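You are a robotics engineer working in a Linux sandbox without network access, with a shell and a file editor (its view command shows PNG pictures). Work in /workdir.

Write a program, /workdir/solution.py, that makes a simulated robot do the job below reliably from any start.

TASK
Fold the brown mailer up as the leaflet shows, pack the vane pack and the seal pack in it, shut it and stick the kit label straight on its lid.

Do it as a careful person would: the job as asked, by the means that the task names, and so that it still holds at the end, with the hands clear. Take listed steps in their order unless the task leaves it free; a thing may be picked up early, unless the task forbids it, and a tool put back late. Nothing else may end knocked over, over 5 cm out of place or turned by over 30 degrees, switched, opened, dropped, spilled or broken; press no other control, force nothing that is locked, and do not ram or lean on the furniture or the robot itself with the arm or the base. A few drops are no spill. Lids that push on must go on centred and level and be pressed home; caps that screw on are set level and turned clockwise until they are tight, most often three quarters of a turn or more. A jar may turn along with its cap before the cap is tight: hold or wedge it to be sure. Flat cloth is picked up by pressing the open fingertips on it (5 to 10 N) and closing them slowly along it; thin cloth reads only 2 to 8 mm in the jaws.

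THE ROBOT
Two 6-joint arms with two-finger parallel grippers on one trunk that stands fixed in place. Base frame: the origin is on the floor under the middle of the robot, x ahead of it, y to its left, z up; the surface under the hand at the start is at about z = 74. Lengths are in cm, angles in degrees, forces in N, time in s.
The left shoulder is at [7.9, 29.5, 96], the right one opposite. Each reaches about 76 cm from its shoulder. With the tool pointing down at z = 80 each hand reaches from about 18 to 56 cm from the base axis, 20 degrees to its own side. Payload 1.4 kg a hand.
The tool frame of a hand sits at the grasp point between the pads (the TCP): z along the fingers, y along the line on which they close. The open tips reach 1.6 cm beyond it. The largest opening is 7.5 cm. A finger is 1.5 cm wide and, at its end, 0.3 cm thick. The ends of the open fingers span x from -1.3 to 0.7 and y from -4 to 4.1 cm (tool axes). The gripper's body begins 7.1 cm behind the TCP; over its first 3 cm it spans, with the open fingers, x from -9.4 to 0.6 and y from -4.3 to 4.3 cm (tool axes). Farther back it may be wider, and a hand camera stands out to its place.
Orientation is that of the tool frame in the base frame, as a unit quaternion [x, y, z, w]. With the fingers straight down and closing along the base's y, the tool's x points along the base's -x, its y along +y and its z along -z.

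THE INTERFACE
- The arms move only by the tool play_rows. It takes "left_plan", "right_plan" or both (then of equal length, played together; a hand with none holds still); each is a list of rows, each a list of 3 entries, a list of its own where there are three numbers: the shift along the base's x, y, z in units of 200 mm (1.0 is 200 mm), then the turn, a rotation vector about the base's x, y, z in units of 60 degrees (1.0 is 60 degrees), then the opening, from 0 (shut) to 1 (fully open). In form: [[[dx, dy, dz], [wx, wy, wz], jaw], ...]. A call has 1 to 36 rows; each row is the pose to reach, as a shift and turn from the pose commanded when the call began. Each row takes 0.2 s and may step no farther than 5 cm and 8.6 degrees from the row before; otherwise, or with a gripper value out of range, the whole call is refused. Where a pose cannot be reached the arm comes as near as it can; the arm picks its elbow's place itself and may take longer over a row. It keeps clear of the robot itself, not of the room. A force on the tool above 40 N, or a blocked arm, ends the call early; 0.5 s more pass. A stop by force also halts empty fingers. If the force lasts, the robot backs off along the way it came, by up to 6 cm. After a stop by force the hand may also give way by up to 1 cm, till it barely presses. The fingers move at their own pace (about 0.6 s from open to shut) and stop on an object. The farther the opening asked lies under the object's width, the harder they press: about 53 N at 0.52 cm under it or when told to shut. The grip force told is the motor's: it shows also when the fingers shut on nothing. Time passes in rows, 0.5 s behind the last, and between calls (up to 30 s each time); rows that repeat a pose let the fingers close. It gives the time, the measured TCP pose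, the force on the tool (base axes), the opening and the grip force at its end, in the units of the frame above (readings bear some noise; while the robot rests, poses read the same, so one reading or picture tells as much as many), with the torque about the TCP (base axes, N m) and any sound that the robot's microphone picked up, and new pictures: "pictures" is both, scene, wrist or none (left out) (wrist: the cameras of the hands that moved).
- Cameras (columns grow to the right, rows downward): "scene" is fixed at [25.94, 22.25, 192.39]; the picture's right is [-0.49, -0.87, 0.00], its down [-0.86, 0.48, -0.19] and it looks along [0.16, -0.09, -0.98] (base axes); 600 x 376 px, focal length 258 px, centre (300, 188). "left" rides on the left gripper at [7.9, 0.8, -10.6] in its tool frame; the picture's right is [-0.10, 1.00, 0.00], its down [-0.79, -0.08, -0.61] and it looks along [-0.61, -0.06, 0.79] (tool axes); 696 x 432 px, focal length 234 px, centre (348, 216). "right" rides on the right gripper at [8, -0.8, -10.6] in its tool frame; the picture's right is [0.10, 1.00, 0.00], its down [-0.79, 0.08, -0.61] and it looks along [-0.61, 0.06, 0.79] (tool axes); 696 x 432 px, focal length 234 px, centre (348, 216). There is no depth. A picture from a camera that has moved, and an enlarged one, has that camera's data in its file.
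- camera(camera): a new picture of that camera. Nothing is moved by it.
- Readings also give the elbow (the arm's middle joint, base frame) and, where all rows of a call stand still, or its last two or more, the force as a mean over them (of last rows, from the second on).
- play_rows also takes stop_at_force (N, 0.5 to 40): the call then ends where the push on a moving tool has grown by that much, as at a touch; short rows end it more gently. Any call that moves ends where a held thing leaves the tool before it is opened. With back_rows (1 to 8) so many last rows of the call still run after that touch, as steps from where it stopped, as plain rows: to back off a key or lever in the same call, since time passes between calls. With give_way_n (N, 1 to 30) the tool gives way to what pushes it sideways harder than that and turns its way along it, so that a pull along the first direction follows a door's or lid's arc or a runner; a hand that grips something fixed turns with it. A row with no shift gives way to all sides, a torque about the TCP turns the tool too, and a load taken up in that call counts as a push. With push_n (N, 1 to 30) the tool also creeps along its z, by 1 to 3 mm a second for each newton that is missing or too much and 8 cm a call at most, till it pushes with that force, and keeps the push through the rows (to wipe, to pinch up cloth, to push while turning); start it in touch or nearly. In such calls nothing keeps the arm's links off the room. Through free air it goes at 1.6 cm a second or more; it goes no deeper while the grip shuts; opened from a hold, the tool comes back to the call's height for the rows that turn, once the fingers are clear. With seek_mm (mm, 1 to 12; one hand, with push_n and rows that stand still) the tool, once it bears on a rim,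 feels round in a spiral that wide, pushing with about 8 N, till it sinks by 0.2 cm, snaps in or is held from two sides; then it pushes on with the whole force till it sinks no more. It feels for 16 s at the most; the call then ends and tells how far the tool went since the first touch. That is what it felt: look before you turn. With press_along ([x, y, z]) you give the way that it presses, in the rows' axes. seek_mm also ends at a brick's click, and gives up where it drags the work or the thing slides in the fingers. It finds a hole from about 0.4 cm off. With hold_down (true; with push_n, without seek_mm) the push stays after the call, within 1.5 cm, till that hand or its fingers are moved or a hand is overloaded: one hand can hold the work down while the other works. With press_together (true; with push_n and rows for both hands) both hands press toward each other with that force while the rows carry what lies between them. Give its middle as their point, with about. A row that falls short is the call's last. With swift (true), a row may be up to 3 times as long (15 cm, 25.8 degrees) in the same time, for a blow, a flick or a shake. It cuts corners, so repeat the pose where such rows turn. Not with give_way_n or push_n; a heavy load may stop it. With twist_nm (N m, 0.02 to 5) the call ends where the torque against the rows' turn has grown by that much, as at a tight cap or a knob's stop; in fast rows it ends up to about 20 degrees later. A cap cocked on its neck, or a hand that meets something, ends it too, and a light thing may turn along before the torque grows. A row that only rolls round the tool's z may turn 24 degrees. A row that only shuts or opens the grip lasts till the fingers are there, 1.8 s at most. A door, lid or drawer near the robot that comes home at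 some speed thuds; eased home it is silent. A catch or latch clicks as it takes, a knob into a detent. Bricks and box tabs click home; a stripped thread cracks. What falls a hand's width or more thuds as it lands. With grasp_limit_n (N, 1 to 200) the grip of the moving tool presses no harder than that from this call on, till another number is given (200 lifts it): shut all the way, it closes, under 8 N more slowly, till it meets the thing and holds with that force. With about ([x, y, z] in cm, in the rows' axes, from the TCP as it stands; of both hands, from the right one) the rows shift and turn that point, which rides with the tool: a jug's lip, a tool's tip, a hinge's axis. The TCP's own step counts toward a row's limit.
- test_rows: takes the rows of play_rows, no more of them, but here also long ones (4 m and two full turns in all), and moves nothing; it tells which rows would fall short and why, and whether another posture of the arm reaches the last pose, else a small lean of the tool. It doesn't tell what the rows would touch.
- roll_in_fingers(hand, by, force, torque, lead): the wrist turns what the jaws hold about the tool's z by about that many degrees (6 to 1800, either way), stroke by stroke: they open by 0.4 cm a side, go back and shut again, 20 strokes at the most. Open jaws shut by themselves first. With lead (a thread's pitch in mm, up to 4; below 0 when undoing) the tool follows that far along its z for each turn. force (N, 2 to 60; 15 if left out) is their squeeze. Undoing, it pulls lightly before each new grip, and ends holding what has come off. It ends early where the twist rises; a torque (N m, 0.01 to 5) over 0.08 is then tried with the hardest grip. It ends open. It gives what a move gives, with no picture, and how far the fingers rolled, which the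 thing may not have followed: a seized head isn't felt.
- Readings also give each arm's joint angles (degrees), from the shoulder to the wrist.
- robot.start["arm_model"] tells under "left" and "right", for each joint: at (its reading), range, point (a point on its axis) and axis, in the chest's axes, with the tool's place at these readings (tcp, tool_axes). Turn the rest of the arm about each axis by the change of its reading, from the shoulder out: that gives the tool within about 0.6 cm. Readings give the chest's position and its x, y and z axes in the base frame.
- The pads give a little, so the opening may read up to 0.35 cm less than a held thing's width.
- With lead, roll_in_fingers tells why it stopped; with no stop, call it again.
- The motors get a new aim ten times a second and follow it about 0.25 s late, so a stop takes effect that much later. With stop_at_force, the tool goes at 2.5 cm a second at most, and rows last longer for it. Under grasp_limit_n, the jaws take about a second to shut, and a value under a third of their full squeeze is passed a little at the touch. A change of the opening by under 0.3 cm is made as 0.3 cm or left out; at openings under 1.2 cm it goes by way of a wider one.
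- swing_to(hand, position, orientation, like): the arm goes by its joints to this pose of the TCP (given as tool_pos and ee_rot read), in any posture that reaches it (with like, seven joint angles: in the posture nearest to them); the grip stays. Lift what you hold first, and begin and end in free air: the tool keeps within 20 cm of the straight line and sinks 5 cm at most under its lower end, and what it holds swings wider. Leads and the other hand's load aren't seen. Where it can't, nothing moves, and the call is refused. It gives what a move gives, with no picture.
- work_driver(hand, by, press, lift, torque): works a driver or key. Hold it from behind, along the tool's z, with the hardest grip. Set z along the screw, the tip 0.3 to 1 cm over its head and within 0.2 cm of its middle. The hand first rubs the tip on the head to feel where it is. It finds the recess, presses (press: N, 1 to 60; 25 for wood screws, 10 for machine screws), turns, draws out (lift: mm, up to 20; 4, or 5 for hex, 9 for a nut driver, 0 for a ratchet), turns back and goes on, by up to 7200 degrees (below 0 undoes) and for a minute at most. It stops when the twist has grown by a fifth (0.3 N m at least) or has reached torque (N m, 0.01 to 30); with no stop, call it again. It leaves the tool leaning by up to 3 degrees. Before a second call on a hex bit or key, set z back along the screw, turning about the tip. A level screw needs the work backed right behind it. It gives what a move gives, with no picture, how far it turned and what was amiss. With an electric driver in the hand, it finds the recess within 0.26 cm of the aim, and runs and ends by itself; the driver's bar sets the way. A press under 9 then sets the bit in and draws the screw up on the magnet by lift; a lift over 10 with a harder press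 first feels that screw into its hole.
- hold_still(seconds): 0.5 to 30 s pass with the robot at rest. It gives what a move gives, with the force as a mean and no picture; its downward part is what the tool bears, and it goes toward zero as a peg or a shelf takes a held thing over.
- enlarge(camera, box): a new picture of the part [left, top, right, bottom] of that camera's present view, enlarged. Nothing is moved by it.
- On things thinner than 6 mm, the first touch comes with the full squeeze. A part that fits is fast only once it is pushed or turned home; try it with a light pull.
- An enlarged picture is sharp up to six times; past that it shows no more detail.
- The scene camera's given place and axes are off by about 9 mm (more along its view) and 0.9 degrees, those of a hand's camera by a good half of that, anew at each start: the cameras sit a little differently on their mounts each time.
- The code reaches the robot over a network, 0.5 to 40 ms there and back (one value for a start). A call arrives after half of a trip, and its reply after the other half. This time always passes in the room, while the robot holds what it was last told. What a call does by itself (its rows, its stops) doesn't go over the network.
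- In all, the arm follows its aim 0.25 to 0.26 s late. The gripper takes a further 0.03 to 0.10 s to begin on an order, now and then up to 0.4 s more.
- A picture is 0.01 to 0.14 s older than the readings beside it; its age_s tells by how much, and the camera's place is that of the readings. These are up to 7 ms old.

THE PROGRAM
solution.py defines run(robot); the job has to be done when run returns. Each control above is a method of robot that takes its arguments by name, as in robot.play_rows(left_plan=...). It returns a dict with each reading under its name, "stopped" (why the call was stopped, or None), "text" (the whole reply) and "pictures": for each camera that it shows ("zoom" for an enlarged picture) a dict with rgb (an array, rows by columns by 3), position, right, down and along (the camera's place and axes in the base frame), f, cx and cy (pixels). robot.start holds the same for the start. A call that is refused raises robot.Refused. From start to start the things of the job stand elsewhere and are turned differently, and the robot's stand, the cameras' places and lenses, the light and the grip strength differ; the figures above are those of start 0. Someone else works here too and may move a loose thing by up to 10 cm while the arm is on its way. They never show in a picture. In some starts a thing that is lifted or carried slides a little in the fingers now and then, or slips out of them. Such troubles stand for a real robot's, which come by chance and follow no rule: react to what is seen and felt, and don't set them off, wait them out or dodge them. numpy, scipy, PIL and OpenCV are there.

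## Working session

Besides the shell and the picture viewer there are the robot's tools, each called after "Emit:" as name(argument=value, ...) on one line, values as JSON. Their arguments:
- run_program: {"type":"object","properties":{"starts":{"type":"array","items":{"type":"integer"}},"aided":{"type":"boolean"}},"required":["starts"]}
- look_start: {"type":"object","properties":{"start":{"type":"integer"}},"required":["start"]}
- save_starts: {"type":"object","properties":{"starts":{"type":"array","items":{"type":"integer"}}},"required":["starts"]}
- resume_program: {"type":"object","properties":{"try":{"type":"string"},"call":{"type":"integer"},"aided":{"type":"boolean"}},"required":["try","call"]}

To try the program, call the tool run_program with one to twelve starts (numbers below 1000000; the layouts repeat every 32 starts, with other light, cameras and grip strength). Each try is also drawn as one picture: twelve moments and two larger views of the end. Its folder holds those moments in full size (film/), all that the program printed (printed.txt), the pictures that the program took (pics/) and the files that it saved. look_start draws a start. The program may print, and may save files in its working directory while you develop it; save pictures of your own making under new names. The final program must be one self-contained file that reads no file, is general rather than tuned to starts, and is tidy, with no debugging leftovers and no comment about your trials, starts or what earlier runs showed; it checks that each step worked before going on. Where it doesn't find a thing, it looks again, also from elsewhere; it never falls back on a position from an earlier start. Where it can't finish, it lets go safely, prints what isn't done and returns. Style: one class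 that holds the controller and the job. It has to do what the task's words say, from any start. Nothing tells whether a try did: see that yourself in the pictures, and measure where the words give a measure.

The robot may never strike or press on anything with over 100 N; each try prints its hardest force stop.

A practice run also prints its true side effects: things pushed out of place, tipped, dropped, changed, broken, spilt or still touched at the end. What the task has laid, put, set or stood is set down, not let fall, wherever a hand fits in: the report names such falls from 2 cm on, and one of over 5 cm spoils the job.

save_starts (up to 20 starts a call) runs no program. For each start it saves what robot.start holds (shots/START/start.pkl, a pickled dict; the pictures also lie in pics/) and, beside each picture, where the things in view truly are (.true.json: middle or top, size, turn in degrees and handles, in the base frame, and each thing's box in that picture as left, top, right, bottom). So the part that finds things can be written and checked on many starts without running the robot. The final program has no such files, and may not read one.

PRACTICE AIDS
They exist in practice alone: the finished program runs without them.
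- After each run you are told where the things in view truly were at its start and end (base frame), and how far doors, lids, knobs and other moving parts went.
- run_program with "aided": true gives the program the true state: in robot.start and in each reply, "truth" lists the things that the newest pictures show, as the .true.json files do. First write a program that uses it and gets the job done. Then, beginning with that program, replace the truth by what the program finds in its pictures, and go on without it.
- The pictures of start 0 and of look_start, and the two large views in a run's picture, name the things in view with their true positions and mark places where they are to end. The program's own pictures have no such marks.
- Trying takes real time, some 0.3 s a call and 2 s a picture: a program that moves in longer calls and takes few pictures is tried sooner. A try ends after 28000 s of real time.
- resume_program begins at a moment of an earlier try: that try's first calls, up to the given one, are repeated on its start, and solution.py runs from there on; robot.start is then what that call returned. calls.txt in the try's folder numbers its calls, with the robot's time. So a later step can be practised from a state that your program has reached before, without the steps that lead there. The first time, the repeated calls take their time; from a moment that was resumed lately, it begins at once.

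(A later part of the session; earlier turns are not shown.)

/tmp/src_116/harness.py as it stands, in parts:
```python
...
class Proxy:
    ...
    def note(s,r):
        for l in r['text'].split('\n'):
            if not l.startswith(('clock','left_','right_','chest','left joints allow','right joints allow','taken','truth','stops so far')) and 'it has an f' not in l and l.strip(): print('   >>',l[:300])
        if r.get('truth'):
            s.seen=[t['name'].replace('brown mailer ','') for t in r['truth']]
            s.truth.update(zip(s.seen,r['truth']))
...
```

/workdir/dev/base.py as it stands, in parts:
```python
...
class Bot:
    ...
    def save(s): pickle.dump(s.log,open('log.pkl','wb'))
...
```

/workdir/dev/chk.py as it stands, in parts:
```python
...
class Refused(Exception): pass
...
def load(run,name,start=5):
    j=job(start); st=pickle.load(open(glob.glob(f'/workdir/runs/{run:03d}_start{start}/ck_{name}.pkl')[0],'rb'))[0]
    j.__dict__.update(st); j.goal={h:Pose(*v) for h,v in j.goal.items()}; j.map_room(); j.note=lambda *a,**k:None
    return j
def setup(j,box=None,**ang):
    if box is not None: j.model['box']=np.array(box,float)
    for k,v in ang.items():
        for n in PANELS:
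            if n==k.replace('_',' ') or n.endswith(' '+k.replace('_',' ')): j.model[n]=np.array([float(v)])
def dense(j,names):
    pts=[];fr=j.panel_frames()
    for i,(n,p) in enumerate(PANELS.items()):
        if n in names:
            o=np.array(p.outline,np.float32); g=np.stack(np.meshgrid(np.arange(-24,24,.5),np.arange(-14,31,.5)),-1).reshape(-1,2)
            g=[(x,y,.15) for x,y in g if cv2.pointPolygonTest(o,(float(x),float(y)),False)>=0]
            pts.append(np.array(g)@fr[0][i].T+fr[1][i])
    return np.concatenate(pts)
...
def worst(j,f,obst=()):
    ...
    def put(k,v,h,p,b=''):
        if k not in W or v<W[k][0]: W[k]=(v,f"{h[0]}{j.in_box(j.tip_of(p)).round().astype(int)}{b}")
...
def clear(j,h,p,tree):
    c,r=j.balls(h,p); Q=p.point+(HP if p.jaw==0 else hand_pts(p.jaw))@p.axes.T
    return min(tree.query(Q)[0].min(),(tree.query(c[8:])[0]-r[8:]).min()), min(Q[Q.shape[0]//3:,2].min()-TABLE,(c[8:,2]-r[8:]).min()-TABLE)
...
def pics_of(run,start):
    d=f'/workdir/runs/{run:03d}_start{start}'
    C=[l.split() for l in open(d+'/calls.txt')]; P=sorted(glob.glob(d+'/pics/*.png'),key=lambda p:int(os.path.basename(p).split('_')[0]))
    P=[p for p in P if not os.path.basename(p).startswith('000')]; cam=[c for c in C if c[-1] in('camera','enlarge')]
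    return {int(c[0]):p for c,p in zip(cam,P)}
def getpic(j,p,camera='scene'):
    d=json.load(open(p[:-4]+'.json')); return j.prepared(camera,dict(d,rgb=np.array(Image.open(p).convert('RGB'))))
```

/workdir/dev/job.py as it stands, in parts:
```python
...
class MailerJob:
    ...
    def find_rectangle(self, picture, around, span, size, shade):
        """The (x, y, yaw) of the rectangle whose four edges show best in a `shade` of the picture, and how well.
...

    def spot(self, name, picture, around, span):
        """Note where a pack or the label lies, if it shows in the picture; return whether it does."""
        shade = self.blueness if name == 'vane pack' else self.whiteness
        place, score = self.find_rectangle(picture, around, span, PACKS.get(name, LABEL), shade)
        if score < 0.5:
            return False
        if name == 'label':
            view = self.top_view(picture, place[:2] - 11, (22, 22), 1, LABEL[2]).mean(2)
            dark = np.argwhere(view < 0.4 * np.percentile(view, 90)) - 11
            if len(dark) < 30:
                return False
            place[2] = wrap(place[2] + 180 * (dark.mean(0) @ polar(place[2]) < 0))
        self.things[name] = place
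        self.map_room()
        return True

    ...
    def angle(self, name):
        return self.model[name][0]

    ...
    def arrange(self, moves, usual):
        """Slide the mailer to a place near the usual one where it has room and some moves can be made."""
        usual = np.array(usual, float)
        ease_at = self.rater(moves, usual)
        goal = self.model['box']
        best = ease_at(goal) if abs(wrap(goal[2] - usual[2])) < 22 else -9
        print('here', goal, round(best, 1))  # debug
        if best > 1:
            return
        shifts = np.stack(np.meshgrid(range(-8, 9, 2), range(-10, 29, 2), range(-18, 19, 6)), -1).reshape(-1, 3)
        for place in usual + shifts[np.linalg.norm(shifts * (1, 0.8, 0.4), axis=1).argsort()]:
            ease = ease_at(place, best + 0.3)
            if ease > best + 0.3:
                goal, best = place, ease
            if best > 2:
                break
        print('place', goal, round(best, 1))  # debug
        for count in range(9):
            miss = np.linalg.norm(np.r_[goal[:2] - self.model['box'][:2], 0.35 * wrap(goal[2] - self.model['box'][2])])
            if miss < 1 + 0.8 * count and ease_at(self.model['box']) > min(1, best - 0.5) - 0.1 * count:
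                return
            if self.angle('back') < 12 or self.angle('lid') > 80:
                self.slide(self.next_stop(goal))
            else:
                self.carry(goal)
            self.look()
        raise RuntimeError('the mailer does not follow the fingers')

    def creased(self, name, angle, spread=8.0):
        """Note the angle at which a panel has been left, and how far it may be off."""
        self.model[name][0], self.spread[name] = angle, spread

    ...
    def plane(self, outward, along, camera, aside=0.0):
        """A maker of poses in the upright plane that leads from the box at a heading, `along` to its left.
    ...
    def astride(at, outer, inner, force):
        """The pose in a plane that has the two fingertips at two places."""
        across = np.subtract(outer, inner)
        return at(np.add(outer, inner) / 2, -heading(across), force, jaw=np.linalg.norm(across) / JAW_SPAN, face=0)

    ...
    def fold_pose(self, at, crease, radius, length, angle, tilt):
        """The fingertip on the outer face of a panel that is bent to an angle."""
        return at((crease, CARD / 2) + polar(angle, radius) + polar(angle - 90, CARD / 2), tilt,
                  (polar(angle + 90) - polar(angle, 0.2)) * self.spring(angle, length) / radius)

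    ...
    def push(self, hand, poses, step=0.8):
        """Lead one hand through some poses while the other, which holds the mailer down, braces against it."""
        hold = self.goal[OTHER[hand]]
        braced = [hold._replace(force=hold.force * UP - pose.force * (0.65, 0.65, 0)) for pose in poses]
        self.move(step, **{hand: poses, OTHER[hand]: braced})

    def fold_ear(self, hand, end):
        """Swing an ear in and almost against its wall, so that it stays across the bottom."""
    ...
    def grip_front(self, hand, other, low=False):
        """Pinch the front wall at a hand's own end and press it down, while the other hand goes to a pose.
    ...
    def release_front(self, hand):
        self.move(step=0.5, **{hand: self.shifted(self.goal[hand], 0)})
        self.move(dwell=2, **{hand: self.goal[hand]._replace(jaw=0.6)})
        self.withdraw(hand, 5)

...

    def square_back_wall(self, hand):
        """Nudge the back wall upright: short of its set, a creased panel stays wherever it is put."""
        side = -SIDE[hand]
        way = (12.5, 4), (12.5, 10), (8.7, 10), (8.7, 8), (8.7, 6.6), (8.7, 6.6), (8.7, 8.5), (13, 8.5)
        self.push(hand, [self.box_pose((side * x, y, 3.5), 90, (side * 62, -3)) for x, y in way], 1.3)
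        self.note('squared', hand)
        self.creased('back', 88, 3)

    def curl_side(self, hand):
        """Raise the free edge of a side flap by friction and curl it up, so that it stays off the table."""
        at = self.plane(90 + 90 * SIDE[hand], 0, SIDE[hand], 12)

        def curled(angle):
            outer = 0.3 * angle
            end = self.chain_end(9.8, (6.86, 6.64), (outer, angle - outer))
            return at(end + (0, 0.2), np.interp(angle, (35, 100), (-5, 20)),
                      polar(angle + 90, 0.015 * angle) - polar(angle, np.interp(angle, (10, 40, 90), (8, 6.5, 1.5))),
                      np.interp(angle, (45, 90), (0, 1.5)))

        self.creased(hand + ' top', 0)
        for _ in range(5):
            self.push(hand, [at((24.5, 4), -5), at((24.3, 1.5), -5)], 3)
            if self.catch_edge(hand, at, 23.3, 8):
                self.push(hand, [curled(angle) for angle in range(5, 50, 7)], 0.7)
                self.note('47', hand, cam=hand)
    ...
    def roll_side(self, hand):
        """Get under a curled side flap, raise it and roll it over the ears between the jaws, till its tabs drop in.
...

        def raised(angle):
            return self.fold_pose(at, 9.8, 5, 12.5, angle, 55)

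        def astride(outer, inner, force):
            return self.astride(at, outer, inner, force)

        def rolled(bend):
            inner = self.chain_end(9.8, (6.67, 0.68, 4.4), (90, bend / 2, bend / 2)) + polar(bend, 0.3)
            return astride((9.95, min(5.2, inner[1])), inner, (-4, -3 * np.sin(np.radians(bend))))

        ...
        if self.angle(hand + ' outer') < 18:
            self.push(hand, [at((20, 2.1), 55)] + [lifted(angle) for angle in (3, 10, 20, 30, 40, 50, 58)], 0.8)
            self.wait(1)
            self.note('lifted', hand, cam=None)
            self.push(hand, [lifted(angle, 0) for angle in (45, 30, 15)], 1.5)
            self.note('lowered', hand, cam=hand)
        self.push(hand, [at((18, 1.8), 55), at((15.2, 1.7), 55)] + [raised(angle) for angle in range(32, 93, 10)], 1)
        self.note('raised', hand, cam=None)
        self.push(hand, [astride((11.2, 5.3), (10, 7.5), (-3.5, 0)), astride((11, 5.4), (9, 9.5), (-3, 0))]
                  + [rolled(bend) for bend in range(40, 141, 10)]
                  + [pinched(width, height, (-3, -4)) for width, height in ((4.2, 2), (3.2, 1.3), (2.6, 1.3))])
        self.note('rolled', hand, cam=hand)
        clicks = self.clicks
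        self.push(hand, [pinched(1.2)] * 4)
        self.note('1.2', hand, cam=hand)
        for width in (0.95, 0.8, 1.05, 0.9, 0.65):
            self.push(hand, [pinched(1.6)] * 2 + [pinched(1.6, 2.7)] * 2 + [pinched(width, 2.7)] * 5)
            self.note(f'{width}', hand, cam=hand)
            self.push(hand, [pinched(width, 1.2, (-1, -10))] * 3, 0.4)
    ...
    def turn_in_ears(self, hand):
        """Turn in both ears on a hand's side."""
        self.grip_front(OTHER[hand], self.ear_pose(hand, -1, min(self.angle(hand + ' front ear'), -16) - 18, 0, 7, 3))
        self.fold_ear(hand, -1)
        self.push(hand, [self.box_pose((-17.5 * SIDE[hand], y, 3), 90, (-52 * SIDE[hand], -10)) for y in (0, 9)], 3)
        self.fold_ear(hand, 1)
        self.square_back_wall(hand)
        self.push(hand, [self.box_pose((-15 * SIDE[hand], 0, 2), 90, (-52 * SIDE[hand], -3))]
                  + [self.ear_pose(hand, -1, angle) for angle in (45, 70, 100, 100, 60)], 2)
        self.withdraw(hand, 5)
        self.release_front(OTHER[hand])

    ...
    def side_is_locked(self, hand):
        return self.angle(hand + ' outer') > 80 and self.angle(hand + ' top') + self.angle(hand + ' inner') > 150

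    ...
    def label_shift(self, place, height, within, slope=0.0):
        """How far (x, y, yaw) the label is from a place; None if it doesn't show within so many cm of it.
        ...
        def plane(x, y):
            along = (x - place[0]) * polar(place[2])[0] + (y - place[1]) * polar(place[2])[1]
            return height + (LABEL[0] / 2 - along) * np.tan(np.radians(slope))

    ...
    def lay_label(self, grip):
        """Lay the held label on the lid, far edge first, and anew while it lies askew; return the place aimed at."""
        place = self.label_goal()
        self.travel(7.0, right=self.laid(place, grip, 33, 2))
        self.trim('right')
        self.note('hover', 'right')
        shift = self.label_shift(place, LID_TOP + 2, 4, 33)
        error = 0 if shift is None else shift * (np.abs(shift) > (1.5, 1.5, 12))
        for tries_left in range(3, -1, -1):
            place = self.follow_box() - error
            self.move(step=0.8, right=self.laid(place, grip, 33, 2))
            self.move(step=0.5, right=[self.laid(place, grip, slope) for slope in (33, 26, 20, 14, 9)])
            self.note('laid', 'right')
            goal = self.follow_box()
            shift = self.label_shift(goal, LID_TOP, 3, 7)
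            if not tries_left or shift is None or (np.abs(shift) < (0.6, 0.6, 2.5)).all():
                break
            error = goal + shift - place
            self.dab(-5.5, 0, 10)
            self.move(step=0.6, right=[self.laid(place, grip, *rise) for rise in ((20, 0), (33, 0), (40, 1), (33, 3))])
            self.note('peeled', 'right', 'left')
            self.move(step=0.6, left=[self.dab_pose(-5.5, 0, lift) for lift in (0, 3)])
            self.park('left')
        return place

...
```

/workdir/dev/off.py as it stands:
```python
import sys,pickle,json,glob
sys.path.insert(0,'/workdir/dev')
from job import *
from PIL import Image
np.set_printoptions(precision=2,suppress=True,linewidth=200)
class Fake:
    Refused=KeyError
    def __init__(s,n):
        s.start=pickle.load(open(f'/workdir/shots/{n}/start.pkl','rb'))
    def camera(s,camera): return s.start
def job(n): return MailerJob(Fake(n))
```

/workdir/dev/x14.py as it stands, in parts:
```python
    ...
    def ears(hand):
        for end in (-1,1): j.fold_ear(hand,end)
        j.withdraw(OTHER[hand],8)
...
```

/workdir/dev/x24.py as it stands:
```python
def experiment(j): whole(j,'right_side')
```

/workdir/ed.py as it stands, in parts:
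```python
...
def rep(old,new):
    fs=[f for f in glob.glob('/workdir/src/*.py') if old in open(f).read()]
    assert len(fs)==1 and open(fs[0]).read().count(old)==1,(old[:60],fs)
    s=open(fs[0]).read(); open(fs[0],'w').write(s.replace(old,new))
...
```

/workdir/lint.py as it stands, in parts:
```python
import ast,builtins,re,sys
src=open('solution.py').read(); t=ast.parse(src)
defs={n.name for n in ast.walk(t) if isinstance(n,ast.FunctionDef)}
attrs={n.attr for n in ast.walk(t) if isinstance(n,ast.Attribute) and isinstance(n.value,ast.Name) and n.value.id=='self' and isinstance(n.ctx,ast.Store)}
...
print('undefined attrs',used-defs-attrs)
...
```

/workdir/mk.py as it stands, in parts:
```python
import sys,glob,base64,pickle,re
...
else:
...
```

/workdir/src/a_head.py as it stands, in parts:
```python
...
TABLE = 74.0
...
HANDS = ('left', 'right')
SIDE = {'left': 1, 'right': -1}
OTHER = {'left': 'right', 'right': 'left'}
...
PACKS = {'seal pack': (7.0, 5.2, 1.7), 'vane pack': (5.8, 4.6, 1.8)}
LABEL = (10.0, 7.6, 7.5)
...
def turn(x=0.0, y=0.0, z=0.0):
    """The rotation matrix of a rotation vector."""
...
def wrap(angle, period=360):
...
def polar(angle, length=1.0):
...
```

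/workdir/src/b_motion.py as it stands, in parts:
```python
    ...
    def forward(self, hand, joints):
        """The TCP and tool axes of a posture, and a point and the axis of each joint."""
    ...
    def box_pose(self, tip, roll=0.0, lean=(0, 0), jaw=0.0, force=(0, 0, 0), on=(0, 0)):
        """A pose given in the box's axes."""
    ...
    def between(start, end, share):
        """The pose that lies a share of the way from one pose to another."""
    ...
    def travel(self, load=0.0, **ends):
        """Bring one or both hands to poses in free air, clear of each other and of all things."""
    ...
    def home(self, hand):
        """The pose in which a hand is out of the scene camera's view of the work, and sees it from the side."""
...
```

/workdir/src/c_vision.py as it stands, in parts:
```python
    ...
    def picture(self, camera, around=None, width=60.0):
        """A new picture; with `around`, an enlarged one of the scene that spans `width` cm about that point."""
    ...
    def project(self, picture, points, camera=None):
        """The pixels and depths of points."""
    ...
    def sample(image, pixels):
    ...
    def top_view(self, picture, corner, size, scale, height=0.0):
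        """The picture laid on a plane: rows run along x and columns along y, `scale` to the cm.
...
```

View /workdir/m.png

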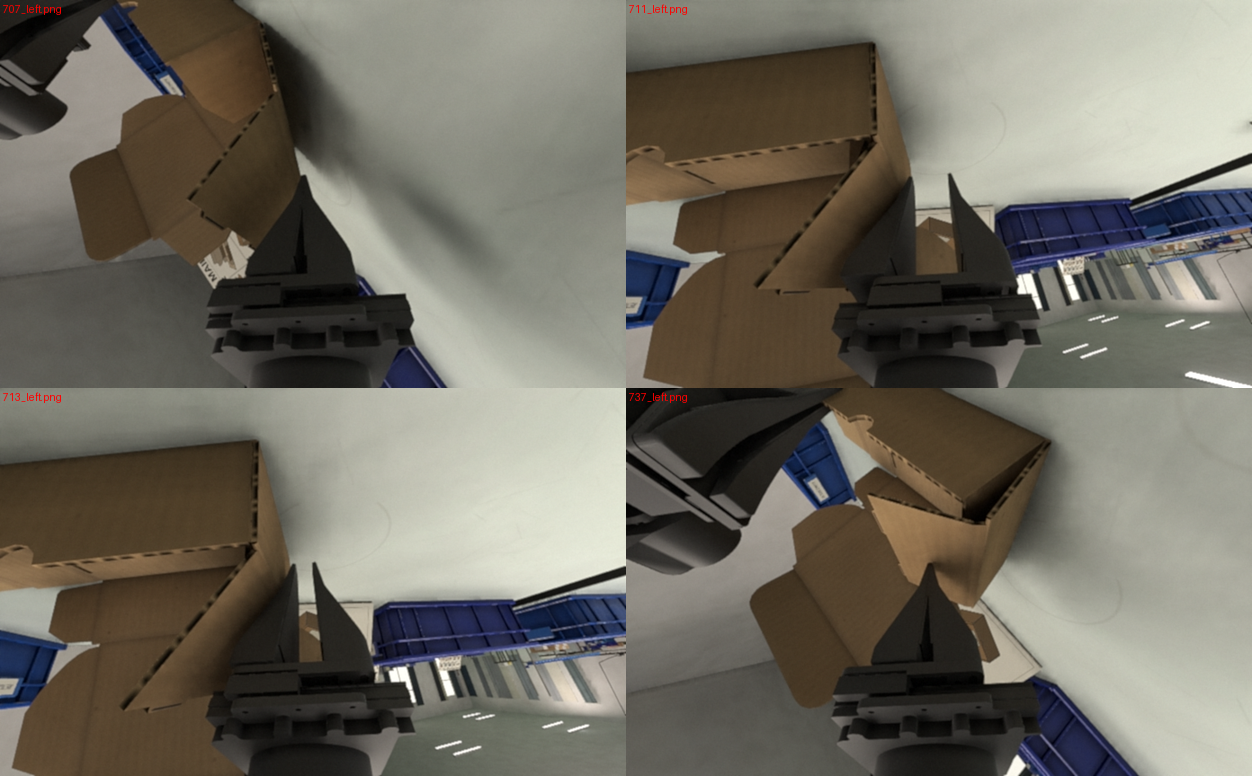

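```bash
cd /workdir; for d in runs/1{08,12,14,17}_start*; do echo -n "$(basename $d): "; grep -E " (ear|squared|pressed|done|pinch front) " $d/out.txt | awk '{t=$3; b="-"; for(i=4;i<=NF;i++) if($i ~ /^back=/){b=substr($i,6)}; printf "%s%s ", substr(t,1,2), b}' | cut -c1-170; echo; done | grep .; grep -h "back wall turns" -r runs/117*/printed.txt | head -2
```

```text
108_start1: 
108_start12: do93 do90 pi90 pi88 ea88? ea79 sq79? pi91 pr88? pi- pi- ea- ea- sq- pi89 pi89 pr89? pi- pi- pi- pi- pi- pi- pi- 
108_start13: do88 do83 pi83 pi82 ea82 ea67 sq67? pi87 pr88? pi- pi- ea- ea- sq- pi89 pr89? pi- pi- pi- pi- pi- pi- 
108_start8: do89 do85 fr- pi85 pi84 ea84 ea74 sq74? pi87 pr88? pi- pi- ea- ea- sq- pi89 pi89 pi89 pi89 pi90 pi90 pi90 pr90? pi- pi- pi- pi- pi- pi- pi- pi- pi- 
112_start1: do140 do86 pi85 pi83 ea83 ea72 sq72? pi87 pr88? pi- pi- pi- ea- ea- sq- pi88 pi89 pr89? pi- pi- pi- pi- pi- pi- pi- 
112_start2: do92 do87 fr- fr- pi87 pi86 ea86 ea78 sq91 pi90 pr89? pi- pi- ea- ea- sq- pi89 pi89 pr89? pi- pi- pi- pi- pi- pi- pi- 
112_start3: do88 do85 pi85 pi84 ea84 ea72 sq72? pi87 pr88? pi- pi- ea- ea- sq- pi89 pi89 pr89? pi- pi- pi- pi- pi- 
112_start9: do90 do86 pi86 ea86 ea76 sq76? pi89 pr88? pi- pi- ea- ea- sq- pi89 pr90 pi- pi- pi- pi- pi- pi- pi- pi- pi- pi- 
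114_start10: do91 do88 pi88 pi87 ea87 ea78 sq92 pi90 pr88? pi- pi- ea- ea- sq- pi89 pi89 pi89 pi89? pi89? pi89 
114_start11: do87 do82 pi81 pi80 ea80 ea70 sq70? pi86 pr88? pi- pi- ea- ea- sq- pi89 pi89 pr89? pi- pi- pi- pi- pi- 
114_start6: do91 do88 pi87 pi85 ea85 ea77 sq91 pi90 pr88? pi- pi- ea- ea- sq- pi89 pi89 pr89? pi- pi- pi- pi- pi- 
114_start7: do90 do87 pi87 pi85 ea85 ea77 sq90 pi88 pr88? pi- pi- ea- ea- sq- pi89 pi89 pr89? pi- pi- pi- pi- pi- 
117_start14: do86 do84 pi83 pi82 ea82 ea70 sq87 pi84 pr88 pi- pi- ea- ea- sq- pi89 pi89 pr89? pi- pi- pi- pi- 
117_start15: do86 do82 pi82 pi80 pi80 pi79 pi79 pi78 pi78 pi77 pi77 pi76 pi76 pi76 pi76 pi75 pi75 pi75 pi75 ea75 ea68 sq84 pi84 pr84 pi83 pr83 pi83 pr82? pi83 pr82? pi83 pr82? pi82 pi
117_start42: do91 do89 pi88 fr- pi87 ea86 ea78 sq76 pi76 pr83 pi83 pr84 pi84 pr83 pi83 pr83 pi83 pr84 pi84 pr83 
117_start5: do87 do83 pi83 pi82 ea82 ea69 sq87 pi85 pr88 pi- pi- ea- ea- sq- pi89 pi89 pr89? pi- pi- pi- pi- pi- pi- 
```

```bash
cd /workdir; python - <<'E'
import json,glob,re
import numpy as np
for d in sorted(glob.glob('shots/*'),key=lambda s:int(s.split('/')[1])):
    T={}
    for f in glob.glob(d+'/pics/*.true.json'):
        t=json.load(open(f)); t=t if isinstance(t,list) else t.get('things',t)
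        for x in t: T[x['name']]=x
    l=T.get('kit label'); f=T.get('label feeder')
    print(d,l and (l['centre'][:2],l['yaw']),f and f['centre'][:2])
E
ls runs/117_start15/pics | head -40 | tr '\n' ' '
```

```text
shots/0 ([48.2, -28.5], -121.0) [51.0, -30.2]
shots/1 ([37.8, -20.1], -71.0) [40.9, -19.0]
shots/2 ([36.0, -33.1], -69.0) None
shots/3 ([29.6, -37.2], -76.0) [32.8, -36.4]
shots/4 ([58.9, -37.8], -95.0) None
shots/5 ([55.7, -31.2], -119.0) None
shots/6 ([44.7, -30.3], -97.0) None
shots/7 ([49.5, -36.8], -78.0) None
shots/8 ([37.5, -16.1], -111.0) [40.6, -17.3]
shots/9 ([63.0, -16.5], -86.0) None
shots/10 ([51.3, -32.4], -91.0) None
shots/11 ([53.8, -24.7], -62.0) None
shots/12 ([38.1, -24.8], -85.0) [41.4, -24.5]
shots/13 ([56.1, -12.7], -81.0) None
shots/14 ([50.8, -35.1], -103.0) None
shots/15 ([44.2, -32.0], -90.0) None
000_left.json 000_left.png 000_right.json 000_right.png 000_scene.json 000_scene.png 002_scene.json 002_scene.png 003_scene.json 003_scene.png 004_scene.json 004_scene.png 005_zoom.json 005_zoom.png 008_left.json 008_left.png 010_right.json 010_right.png 014_left.json 014_left.png 016_right.json 016_right.png 020_left.json 020_left.png 022_right.json 022_right.png 026_left.json 026_left.png 028_right.json 028_right.png 032_left.json 032_left.png 034_right.json 034_right.png 038_left.json 038_left.png 040_right.json 040_right.png 043_zoom.json 043_zoom.png 
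```

```bash
cd /workdir; cat > /tmp/a.py <<'E'
import sys; sys.path.insert(0,'dev')
from chk import *
import os
tiles=[]
for d in sorted(glob.glob('runs/1[01][0-9]_start*')):
    if not os.path.exists(d+'/ck_survey.pkl'): continue
    run,start=int(d[5:8]),int(d.split('start')[1])
    try: j=load(run,'survey',start%32)if start<32 else None
    except Exception as e: print(d,e); continue
    if j is None:
        j=job(start%32); st=pickle.load(open(d+'/ck_survey.pkl','rb'))[0]; j.__dict__.update(st)
    n=pickle.load(open(d+'/ck_survey.pkl','rb'))[1]
    P=pics_of(run,start); z=[p for c,p in P.items() if c<n and 'zoom' in p][-1]
    pic=getpic(j,z); pl=j.things['label']
    v=j.top_view(pic,pl[:2]-13,(26,26),8,7.5).astype(np.uint8)
    cv2.putText(v,f'{start} {pl[2]:.0f}',(2,14),0,.5,(255,0,0),1); tiles.append(v)
    pickle.dump((j.model,pic,pl),open(f'/tmp/lab_{run}_{start}.pkl','wb'))
tiles+=[tiles[0]*0]*(-len(tiles)%6)
Image.fromarray(np.vstack([np.hstack(tiles[i:i+6]) for i in range(0,len(tiles),6)])).save('m.png')
E
python /tmp/a.py
```

```text
(no output)
```

View /workdir/m.png

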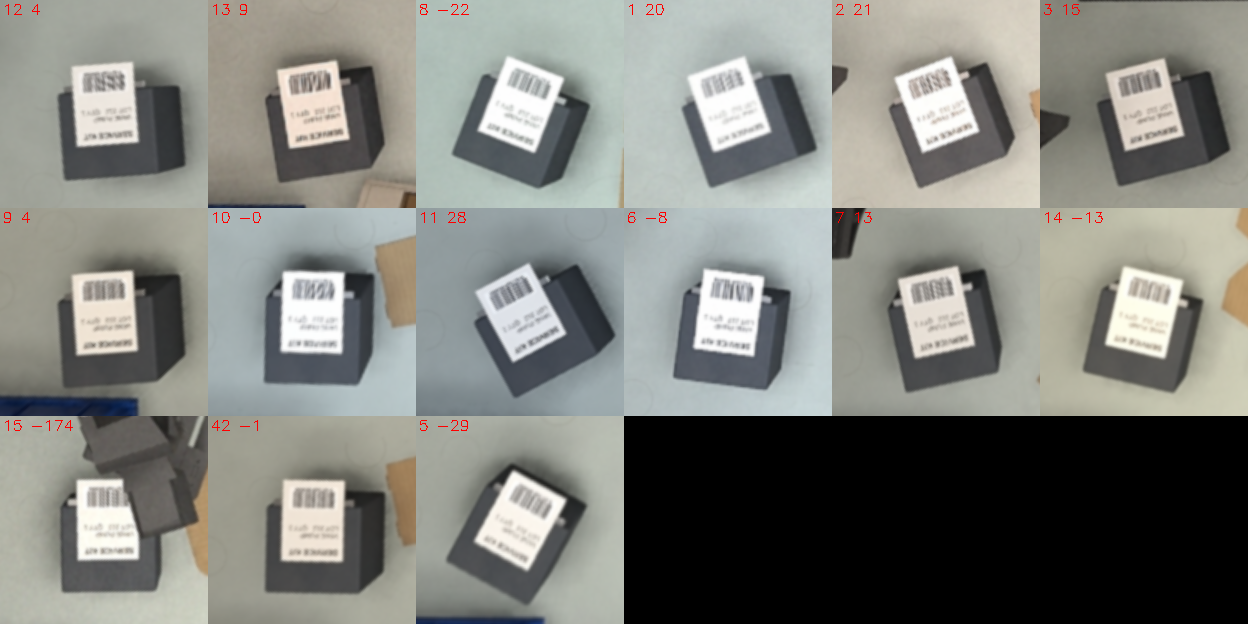

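```bash
cd /workdir; cat > /tmp/a.py <<'E'
import sys; sys.path.insert(0,'dev')
from chk import *
import os
for d in sorted(glob.glob('runs/1[01][0-9]_start*')):
    if not os.path.exists(d+'/ck_survey.pkl'): continue
    run,start=int(d[5:8]),int(d.split('start')[1])
    j=job(start%32); st,n,tr=pickle.load(open(d+'/ck_survey.pkl','rb')); j.__dict__.update(st)
    P=pics_of(run,start); z=[p for c,p in P.items() if c<n and 'zoom' in p]
    out=[]
    for name,p,side in (('seal pack',z[2],1),('vane pack',z[3],1),('label',z[4],-1)):
        pic=getpic(j,p); pl,sc=j.find_rectangle(pic,(44,28*side),66,PACKS.get(name,LABEL),j.blueness if name[0]=='v' else j.whiteness)
        t=tr['kit label' if name=='label' else name]; out.append(f"{name[0]} {sc:.2f} e{np.linalg.norm(pl[:2]-t['centre'][:2]):.1f} {wrap(pl[2]-t['yaw'],90):.0f}")
    print(start,len(z),*out)
    if start==15:
        v=j.top_view(pic,(15,-60),(60,60),8,7.5).astype(np.uint8); Image.fromarray(v).save('m.png'); print(pl)
E
python /tmp/a.py
```

```text
12 5 s 0.90 e0.5 0 v 0.92 e0.4 -0 l 0.94 e0.3 -1
13 6 s 0.23 e16.6 -42 v 0.88 e0.4 1 l 0.95 e0.3 1
8 5 s 0.78 e0.2 0 v 0.93 e0.2 0 l 0.95 e0.1 -0
1 6 s 0.74 e0.4 0 v 0.34 e0.2 -0 l 0.24 e20.7 -18
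2 5 s 0.82 e0.6 -0 v 0.87 e0.7 -1 l 0.93 e0.1 0
3 5 s 0.90 e0.3 0 v 0.89 e0.3 0 l 0.97 e0.3 1
9 6 s 0.91 e0.6 -0 v 0.07 e41.2 -1 l 0.83 e0.2 0
10 5 s 0.88 e0.6 -0 v 0.92 e0.3 -0 l 0.96 e0.1 0
11 5 s 0.91 e0.2 -0 v 0.92 e0.2 0 l 0.97 e0.4 0
6 5 s 0.90 e0.3 -0 v 0.92 e0.3 0 l 0.94 e0.1 -0
7 5 s 0.90 e0.4 -0 v 0.89 e0.2 -0 l 0.94 e0.4 1
14 5 s 0.82 e0.4 -1 v 0.88 e0.4 -1 l 0.93 e0.4 0
15 6 s 0.89 e0.7 0 v 0.90 e0.8 1 l 0.94 e0.2 1
[ 44.2 -31.8   1. ]
42 5 s 0.91 e0.7 0 v 0.87 e0.5 -0 l 0.97 e0.5 0
5 5 s 0.88 e0.4 0 v 0.92 e0.5 0 l 0.95 e0.1 0
```

View /workdir/m.png

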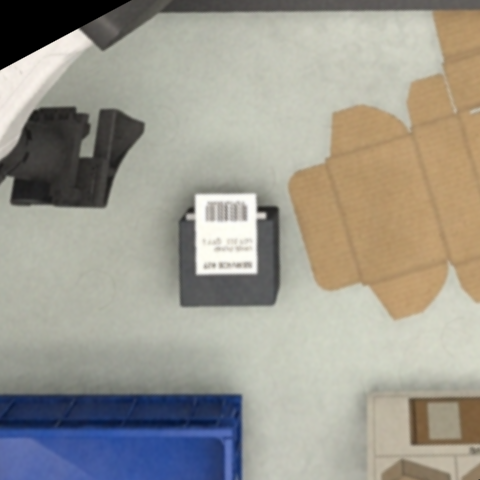

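```bash
cd /workdir; python - <<'E'
from PIL import Image
a=[Image.open(f'runs/117_start{s}/film.png').crop((0,600,640,1000)) for s in (14,5)]
m=Image.new('RGB',(1280,400)); m.paste(a[0],(0,0)); m.paste(a[1],(640,0)); m.save('m.png')
E
grep -hE "^label|^plan|hover|laid|peeled" runs/117_start{14,5}/out.txt | sed -E 's/ (lid|flap|lw|rw|lt|li|rt|ri|front|back)=[-0-9?]+//g' | cut -c1-150
```

```text
label scene [-0.6  -4.   -0.59] 0.1281654612202683
label left [-3.1  -0.7  88.91] 0.1839580202996234
label right [-1.7  -4.3  -0.59] 0.19114657578092153
plan ((-30, -90), 15, 0)
label scene [ 0.  -0.1 -0.5] 0.9586629456856101
1307 #731 hover box [44.4, 9.9] 1.0 tilt 0 r [-0.45 -2.05 13.13] want [-0.4  -2.02 13.36] F [-0.41 -0.29  1.  ] w 0.0
label scene [ 0.17 -0.65 -6.22] 0.4806589643039152
1312 #736 laid box [44.5, 9.9] 1.0 tilt 0 r [-0.39 -3.14  8.54] want [-0.4  -3.29  8.04] F [-1.07 -3.28  6.  ] w 0.0
label scene [ 0.49 -0.05  0.29] 0.7457371011237554
label scene [ 0.5  -0.3   0.11] 0.9172581575295877
label scene [ 0.5  -0.3   0.05] 0.9197742436665833
label scene [-1.5  -2.7  -0.54] 0.1654958288852473
label left [-3.1   0.2  88.46] 0.1868371369762345
label right [-3.3  -3.3  89.46] 0.20329558301516507
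plan ((0, -90), 15, 0)
label scene [0.  0.  0.5] 0.9646256534966997
1401 #787 hover box [43.2, 9.8] -15.0 tilt 0 r [ 2.04 -2.06 13.15] want [ 2.   -2.02 13.36] F [-0.39  0.31  1.3 ] w 0.02
label scene [-0.24 -0.03 -0.26] 0.7172045179130171
1406 #792 laid box [43.2, 9.8] -15.0 tilt 0 r [ 2.12 -3.43  7.99] want [ 2.   -3.29  8.04] F [-2.06 -0.42  3.8 ] w 0.02
label scene [-0.12  0.05 -0.32] 0.7492478548609678
label scene [-0.1  -0.1  -0.85] 0.9527840344574651
label scene [-0.1  -0.1  -1.02] 0.9507689804124986
```

View /workdir/m.png

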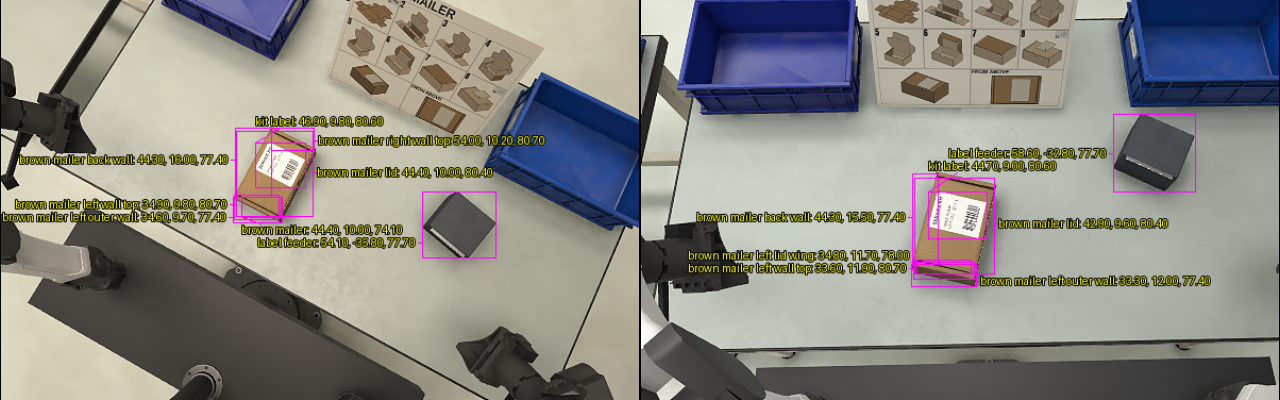

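```bash
cd /workdir; cat > /tmp/e.py <<'E'
from ed import *
rep("""            view = self.top_view(picture, place[:2] - 11, (22, 22), 1, LABEL[2]).mean(2)
            dark = np.argwhere(view < 0.4 * np.percentile(view, 90)) - 11
            if len(dark) < 30:
                return False
            place[2] = wrap(place[2] + 180 * (dark.mean(0) @ polar(place[2]) < 0))
""","""            ahead, behind = (self.light_beyond(picture, place + (0, 0, flip)) for flip in (0, 180))
            print('ends', ahead, behind)  # debug
            if min(ahead, behind) > 0.75 * max(ahead, behind):
                return False
            place[2] = wrap(place[2] + 180 * (behind < ahead))
""")
rep('''    def spot(self, name, picture, around, span):''','''    def light_beyond(self, picture, place):
        """How light it is beyond the end of the label that lies ahead: the feeder there is darker than the table."""
        patch = np.array([(x, y, LABEL[2]) for x in (6.5, 7.5, 8.5) for y in range(-4, 5)])
        points = (*place[:2], TABLE) + patch @ turn(z=place[2]).T
        return np.percentile(self.sample(picture['light'], self.project(picture, points)[0]), 75)

    def spot(self, name, picture, around, span):''')
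rep("""        error = 0 if shift is None""","""        if shift is None and self.label_shift(self.things['label'], LABEL[2], 1.5) is not None:
            self.put_back = None
            raise RuntimeError('the label has stayed on the feeder')
        error = 0 if shift is None""")
rep("        for count in range(9):\n            miss","        for count in range(13):\n            miss")
rep("""        self.push(hand, [astride((11.2, 5.3), (10, 7.5), (-3.5, 0)), astride((11, 5.4), (9, 9.5), (-3, 0))]
                  + [rolled(bend) for bend in range(40, 141, 10)]
""","""        self.push(hand, [raised(70, 0.5), raised(50, 0), at((15, 4), 58)] + [astride((17.2, 4), (14.6, 9.4), (0, 0))] * 2, 1.5)
        self.note('open', hand, cam=hand)
        self.push(hand, [astride((12, 5), (9.4, 10.4), (-3, 0))] + [rolled(bend) for bend in range(50, 141, 10)]
""")
rep("""        def raised(angle):
            return self.fold_pose(at, 9.8, 5, 12.5, angle, 55)
""","""        def raised(angle, share=1.0):
            return self.fold_pose(at, 9.8, 5, 12.5 * share, angle, 55)
""")
put('''    def square_back_wall(self, hand):
        """Nudge the back wall upright from behind: short of its set, a creased panel stays wherever it is put."""
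        self.push(hand, [self.behind(hand, 13, 10.5), self.behind(hand, 7.5, 10.5), self.behind(hand, 7.5, 8)]
                  + [self.behind(hand, 7.5, 6.7, 1.5)] * 4 + [self.behind(hand, 7.5, 9), self.behind(hand, 13, 10.5)], 1.3)
        self.note('squared', hand)
        self.creased('back', 88, 3)

    def fold_side(self, hand):
        """Curl the side flap on a hand's side up, unless it is, and roll it over the ears."""
        at = self.plane(90 + 90 * SIDE[hand], 0, SIDE[hand], 12)
        flat = self.angle(hand + ' top') + self.angle(hand + ' inner') + self.angle(hand + ' outer') < 30
        ready = at((24.5, 4), -5) if flat else at((25, 3), 55)
        if self.side_is_locked(OTHER[hand]):
            self.grip_front(OTHER[hand], ready)
        else:
            self.grip_front(OTHER[hand], self.behind(hand, 13, 10.5))
            self.square_back_wall(hand)
            self.push(hand, [self.behind(hand, 24, 9), ready], 3)
        if flat:
            self.curl_side(hand)
        self.roll_side(hand)
        self.release_front(OTHER[hand])
        self.creased('front', 89, 3)
''')
rep('''    def square_back_wall(self, hand):''','''    def behind(self, hand, x, y, force=0.0):
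        """The fingertip low behind the back wall, `x` toward the hand's own end, and pushing forward."""
        side = -SIDE[hand]
        return self.box_pose((side * x, y, 3.5), 90, (side * 58, 6), force=(0, -force, 0))

    def square_back_wall(self, hand):''')
rep("""        self.fold_ear(hand, 1)
        self.square_back_wall(hand)
""","""        self.fold_ear(hand, 1)
        self.push(hand, [self.behind(hand, 13, 4)], 1.3)
        self.square_back_wall(hand)
""")
E
PYTHONPATH=. python /tmp/e.py; python mk.py; python lint.py; python mk.py x22; cat > /tmp/b.py <<'E'
import sys; sys.path.insert(0,'dev')
from chk import *
j=load(114,'look17',10)
j.last_look=None
def st(**k):
    setup(j,(41,0,-90),outer=0,top=0,inner=0,front_ear=-20,back_ear=-20,wing=0,flap=15,lid=0); setup(j,**k)
    for h in HANDS: j.goal[h]=j.home(h)
for h in HANDS:
    st(); print('ears',h,worst(j,lambda:j.turn_in_ears(h)))
    st(front_ear=90,back_ear=90); print('side',h,worst(j,lambda:j.fold_side(h)))
for k in (dict(),dict(top=43),dict(outer=51,top=43),dict(outer=51,top=45,inner=65)):
  for back in (76,90):
    st(front_ear=90,back_ear=88,back=back,**k); h='left'
    tree=KDTree(dense(j,['left outer','left top','left inner','left wing','lid','left back ear']))
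    at=j.plane(180,0,1,12); ready=at((25, 3), 55) if k else at((24.5, 4), -5)
    way=[j.behind(h,13,10.5),j.behind(h,7.5,10.5),j.behind(h,7.5,8),j.behind(h,7.5,6.7),j.behind(h,7.5,9),j.behind(h,13,10.5),j.behind(h,24,9),ready]
    print(k,back,[round(min(clear(j,h,j.between(a,b,s),tree)[0] for s in np.linspace(0,1,8)),1) for a,b in zip(way,way[1:])])
E
python /tmp/b.py | sed 's/np.float64//g'
cat > /tmp/c.py <<'E'
import sys; sys.path.insert(0,'dev')
from chk import *
for f in sorted(glob.glob('/tmp/lab_*.pkl')):
    j=job(0); j.model,pic,pl=pickle.load(open(f,'rb')); print(f[9:],j.spot('label',pic,(44,-28),66),j.things.get('label'))
E
python /tmp/c.py | paste - - | cut -c1-120
```

```text
undefined attrs set()
undefined names set()
unused set() set()
long lines [1433, 1492]
ears left margin 18.8 l[-13  10   4] | room -1.3 l[-13  10   4]motor | table 0.7 l[-6  3  1]cam | gap 11.2 r[ 5 -6  4]body/fin
side left margin -7.3 l[-24   9   4] | room -1.3 l[-13  10   4]motor | table 3.4 l[-15   0   1]cam | gap 6.2 l[-8  0  2]motor/motor
ears right margin 15.3 r[13 10  4] | room -1.2 r[14  6  1]fin | table 0.7 r[6 3 1]cam | gap 11.5 l[-5 -6  4]fin/body
side right margin -13.6 r[24  9  4] | room -4.0 r[24  9  4]f3 | table 3.4 r[15  0  1]cam | gap 6.3 r[8 0 2]motor/motor
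{} 76 [(1.7), (0.1), (0.1), (0.1), (0.3), (4.3), (3.4)]
{} 90 [(2.5), (1.3), (0.2), (0.2), (2.3), (4.4), (3.4)]
{'top': 43} 76 [(1.7), (0.1), (0.1), (0.1), (0.3), (3.3), (3.2)]
{'top': 43} 90 [(2.5), (1.3), (0.2), (0.2), (2.3), (3.3), (3.2)]
{'outer': 51, 'top': 43} 76 [(1.7), (0.1), (0.1), (0.1), (0.3), (3.8), (10.4)]
{'outer': 51, 'top': 43} 90 [(2.2), (1.3), (0.2), (0.2), (2.2), (3.8), (10.4)]
{'outer': 51, 'top': 45, 'inner': 65} 76 [(1.7), (0.1), (0.1), (0.1), (0.3), (3.8), (10.4)]
{'outer': 51, 'top': 45, 'inner': 65} 90 [(2.5), (1.3), (0.2), (0.2), (2.3), (3.8), (10.4)]
ends 76.82507 156.64291	108_12.pkl True [ 38.1 -25.1   4. ]
ends 74.88164 146.20914	108_13.pkl True [ 55.9 -12.5   9. ]
ends 181.33768 89.58368	108_8.pkl True [ 37.6 -16.  -21.5]
ends 98.38387 188.78171	112_1.pkl True [ 38.  -20.3  19.5]
ends 97.22212 177.60944	112_2.pkl True [ 35.9 -33.2  21. ]
ends 72.3349 130.9885	112_3.pkl True [ 29.8 -37.4  15. ]
ends 73.220955 142.1974	112_9.pkl True [ 63.  -16.9   3.5]
ends 87.96558 157.15718	114_10.pkl True [ 51.2 -32.5  -0.5]
ends 77.01041 147.27777	114_11.pkl True [ 53.5 -24.5  28.5]
ends 178.97937 94.0197	114_6.pkl True [ 44.8 -30.4  -7.5]
ends 77.206436 138.67685	114_7.pkl True [ 49.9 -36.7  13. ]
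ends 175.31992 87.81166	117_14.pkl True [ 50.5 -35.4 -13. ]
ends 91.81375 141.8082	117_15.pkl True [ 44.3 -32.2   6. ]
ends 74.58165 145.82916	117_42.pkl True [ 51.2 -32.9  -1. ]
ends 141.13748 80.97226	117_5.pkl True [ 55.6 -31.1 -29. ]
```

```bash
cd /workdir; cat > /tmp/e.py <<'E'
from ed import *
rep("self.push(hand, [self.behind(hand, 24, 9), ready], 3)","self.travel(**{hand: ready})")
rep("(side * 58, 6), force","(side * 61, -1), force")
put('''    def square_back_wall(self, hand):
        """Nudge the back wall upright from behind: short of its set, a creased panel stays wherever it is put."""
        way = [(12.5, 9.8), (7.5, 9.8), (7.5, 8)] + [(7.5, 6.7, 1.5)] * 4 + [(7.5, 9), (12.5, 9.5)]
        self.push(hand, [self.behind(hand, *place) for place in way], 1.3)
        self.note('squared', hand)
        self.creased('back', 88, 3)
''')
rep("self.behind(hand, 13, 10.5))","self.behind(hand, 12.5, 9.8))")
rep("self.behind(hand, 13, 4)","self.behind(hand, 12.5, 4)")
rep("""        self.push(hand, [raised(70, 0.5), raised(50, 0), at((15, 4), 58)] + [astride((17.2, 4), (14.6, 9.4), (0, 0))] * 2, 1.5)
""","""        self.push(hand, [raised(70, 0.5), raised(50, 0), at((15, 4), 58)] + [astride((17.2, 4), (14.6, 9.4))] * 2, 1.5)
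""")
rep("def astride(outer, inner, force):\n            return self.astride","def astride(outer, inner, force=(0, 0)):\n            return self.astride")
E
PYTHONPATH=. python /tmp/e.py; python mk.py; python lint.py; python mk.py x22; python /tmp/b.py | head -4; sed -i "s/'right_side'/'left_side'/" dev/x24.py; python mk.py x24 117:42 look13
```

```text
undefined attrs set()
undefined names set()
unused set() set()
long lines []
ears left margin 26.2 l[-12  10   4] | room 1.1 l[-12  10   4]motor | table 0.7 l[-6  3  1]cam | gap 11.2 r[ 5 -6  4]body/fin
side left margin 26.2 l[-12  10   4] | room 1.1 l[-12  10   4]motor | table 3.4 l[-15   0   1]cam | gap 6.2 l[-8  0  2]motor/motor
ears right margin 24.8 r[12 10  4] | room -1.2 r[14  6  1]fin | table 0.7 r[6 3 1]cam | gap 11.5 l[-5 -6  4]fin/body
side right margin 24.8 r[12 10  4] | room -1.7 r[23  0  2]fin | table 3.4 r[15  0  1]cam | gap 6.3 r[8 0 2]motor/motor
resume 117_start42 call 387
```

Emit:
resume_program(try="117_start42", call=387, aided=true)

```text
start 42: the program ran to its end; ended at 1229 s after 341 calls; force stops 0; side effects: none; picture: runs/118_start42/film.png
truly, at the start (base frame, cm): brown mailer middle [46.4, -2.4, 74.1], turned 102.0 degrees; vane pack middle [33.3, 27.0, 74.9], turned 134.0 degrees; brown mailer inside top [46.0, -2.5, 74.3], turned 102.0 degrees; seal pack middle [59.0, 37.4, 74.8], turned -146.0 degrees; kit label middle [51.3, -32.4, 81.5], turned -91.0 degrees; brown mailer right back ear middle [34.7, 7.5, 74.1], turned to 0.0 degrees (shut 90.0, open 0.0); brown mailer right lid wing middle [25.7, 4.4, 74.1], turned to 0.0 degrees (shut 90.0, open 0.0); brown mailer right inner wall middle [42.0, 17.3, 74.1], turned to 0.0 degrees (shut 90.0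, open 0.0); brown mailer right wall top middle [42.8, 13.9, 74.1], turned to 0.0 degrees (shut 90.0, open 0.0); brown mailer right outer wall middle [43.6, 10.4, 74.1], turned to 0.0 degrees (shut 90.0, open 0.0); label feeder middle [54.6, -32.4, 77.7], turned -91.0 degrees; brown mailer back wall middle [37.2, -4.5, 74.1], turned to -0.0 degrees (shut 90.0, open 0.0); brown mailer lid middle [28.2, -6.5, 74.1], turned to -0.0 degrees (shut 90.0, open 0.0); brown mailer right front ear middle [52.8, 11.5, 74.1], turned to -0.0 degrees (shut 90.0, open 0.0); brown mailer tuck flap middle [19.5, -8.4, 74.1], turned to -0.0 degrees (shut 90.0, open 0.0); brown mailer left inner wall middle [50.8, -22.2, 74.1], turned to 0.0 degrees (shut 90.0, open 0.0)
truly, at the end (base frame, cm): brown mailer middle [39.6, 0.5, 74.1], turned -91.0 degrees; vane pack middle [40.0, 54.3, 74.9], turned -179.0 degrees; brown mailer inside top [40.0, 0.5, 74.3], turned -91.0 degrees; seal pack middle [28.2, 54.7, 74.8], turned -180.0 degrees; kit label middle [51.3, -32.4, 81.5], turned -91.0 degrees; brown mailer right inner wall middle [39.3, -19.7, 74.2], turned to -0.1 degrees (shut 90.0, open 0.0); label feeder middle [54.6, -32.4, 77.7], turned -91.0 degrees; brown mailer left wall top middle [39.7, 14.3, 79.6], turned to 43.4 degrees (shut 90.0, open 0.0); brown mailer right wall top middle [39.3, -16.2, 74.2], turned to 0.0 degrees (shut 90.0, open 0.0); brown mailer right front ear middle [31.8, -11.3, 77.3], turned to -31.2 degrees (shut 90.0, open 0.0); brown mailer left inner wall middle [39.7, 11.2, 80.8], turned to 68.6 degrees (shut 90.0, open 0.0); brown mailer right lid wing middle [46.7, -10.7, 86.7], turned to 0.1 degrees (shut 90.0, open 0.0); brown mailer left lid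 wing middle [46.9, 11.5, 86.7], turned to 1.2 degrees (shut 90.0, open 0.0); brown mailer left outer wall middle [39.7, 12.3, 76.7], turned to 51.6 degrees (shut 90.0, open 0.0); brown mailer right outer wall middle [39.4, -12.6, 74.2], turned to 0.4 degrees (shut 90.0, open 0.0); brown mailer left front ear middle [36.3, 10.0, 77.3], turned to 89.5 degrees (shut 90.0, open 0.0)
truly, parts that move: brown mailer right back ear turns from 90 (shut) to 0 (open) degrees: 0 at the start, -46.3 to 0.1 on the way, -21.5 at the end; brown mailer right lid wing turns from 90 (shut) to 0 (open) degrees: 0 at the start, 0 to 0.1 on the way, 0.1 at the end; brown mailer right inner wall turns from 90 (shut) to 0 (open) degrees: 0 at the start, -0.1 to 0 on the way, -0.1 at the end; brown mailer right wall top turns from 90 (shut) to 0 (open) degrees: 0 at the start, 0 to 0.3 on the way, 0 at the end; brown mailer right outer wall turns from 90 (shut) to 0 (open) degrees: 0 at the start, 0 to 0.7 on the way, 0.4 at the end; brown mailer back wall turns from 90 (shut) to 0 (open) degrees: -0 at the start, -0 to 151.4 on the way, 84.9 at the end; brown mailer lid turns from 90 (shut) to 0 (open) degrees: -0 at the start, -10.4 to 7.2 on the way, -0.3 at the end; brown mailer right front ear turns from 90 (shut) to 0 (open) degrees: -0 at the start, -58.9 to 0.1 on the way, -31.2 at the end
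```

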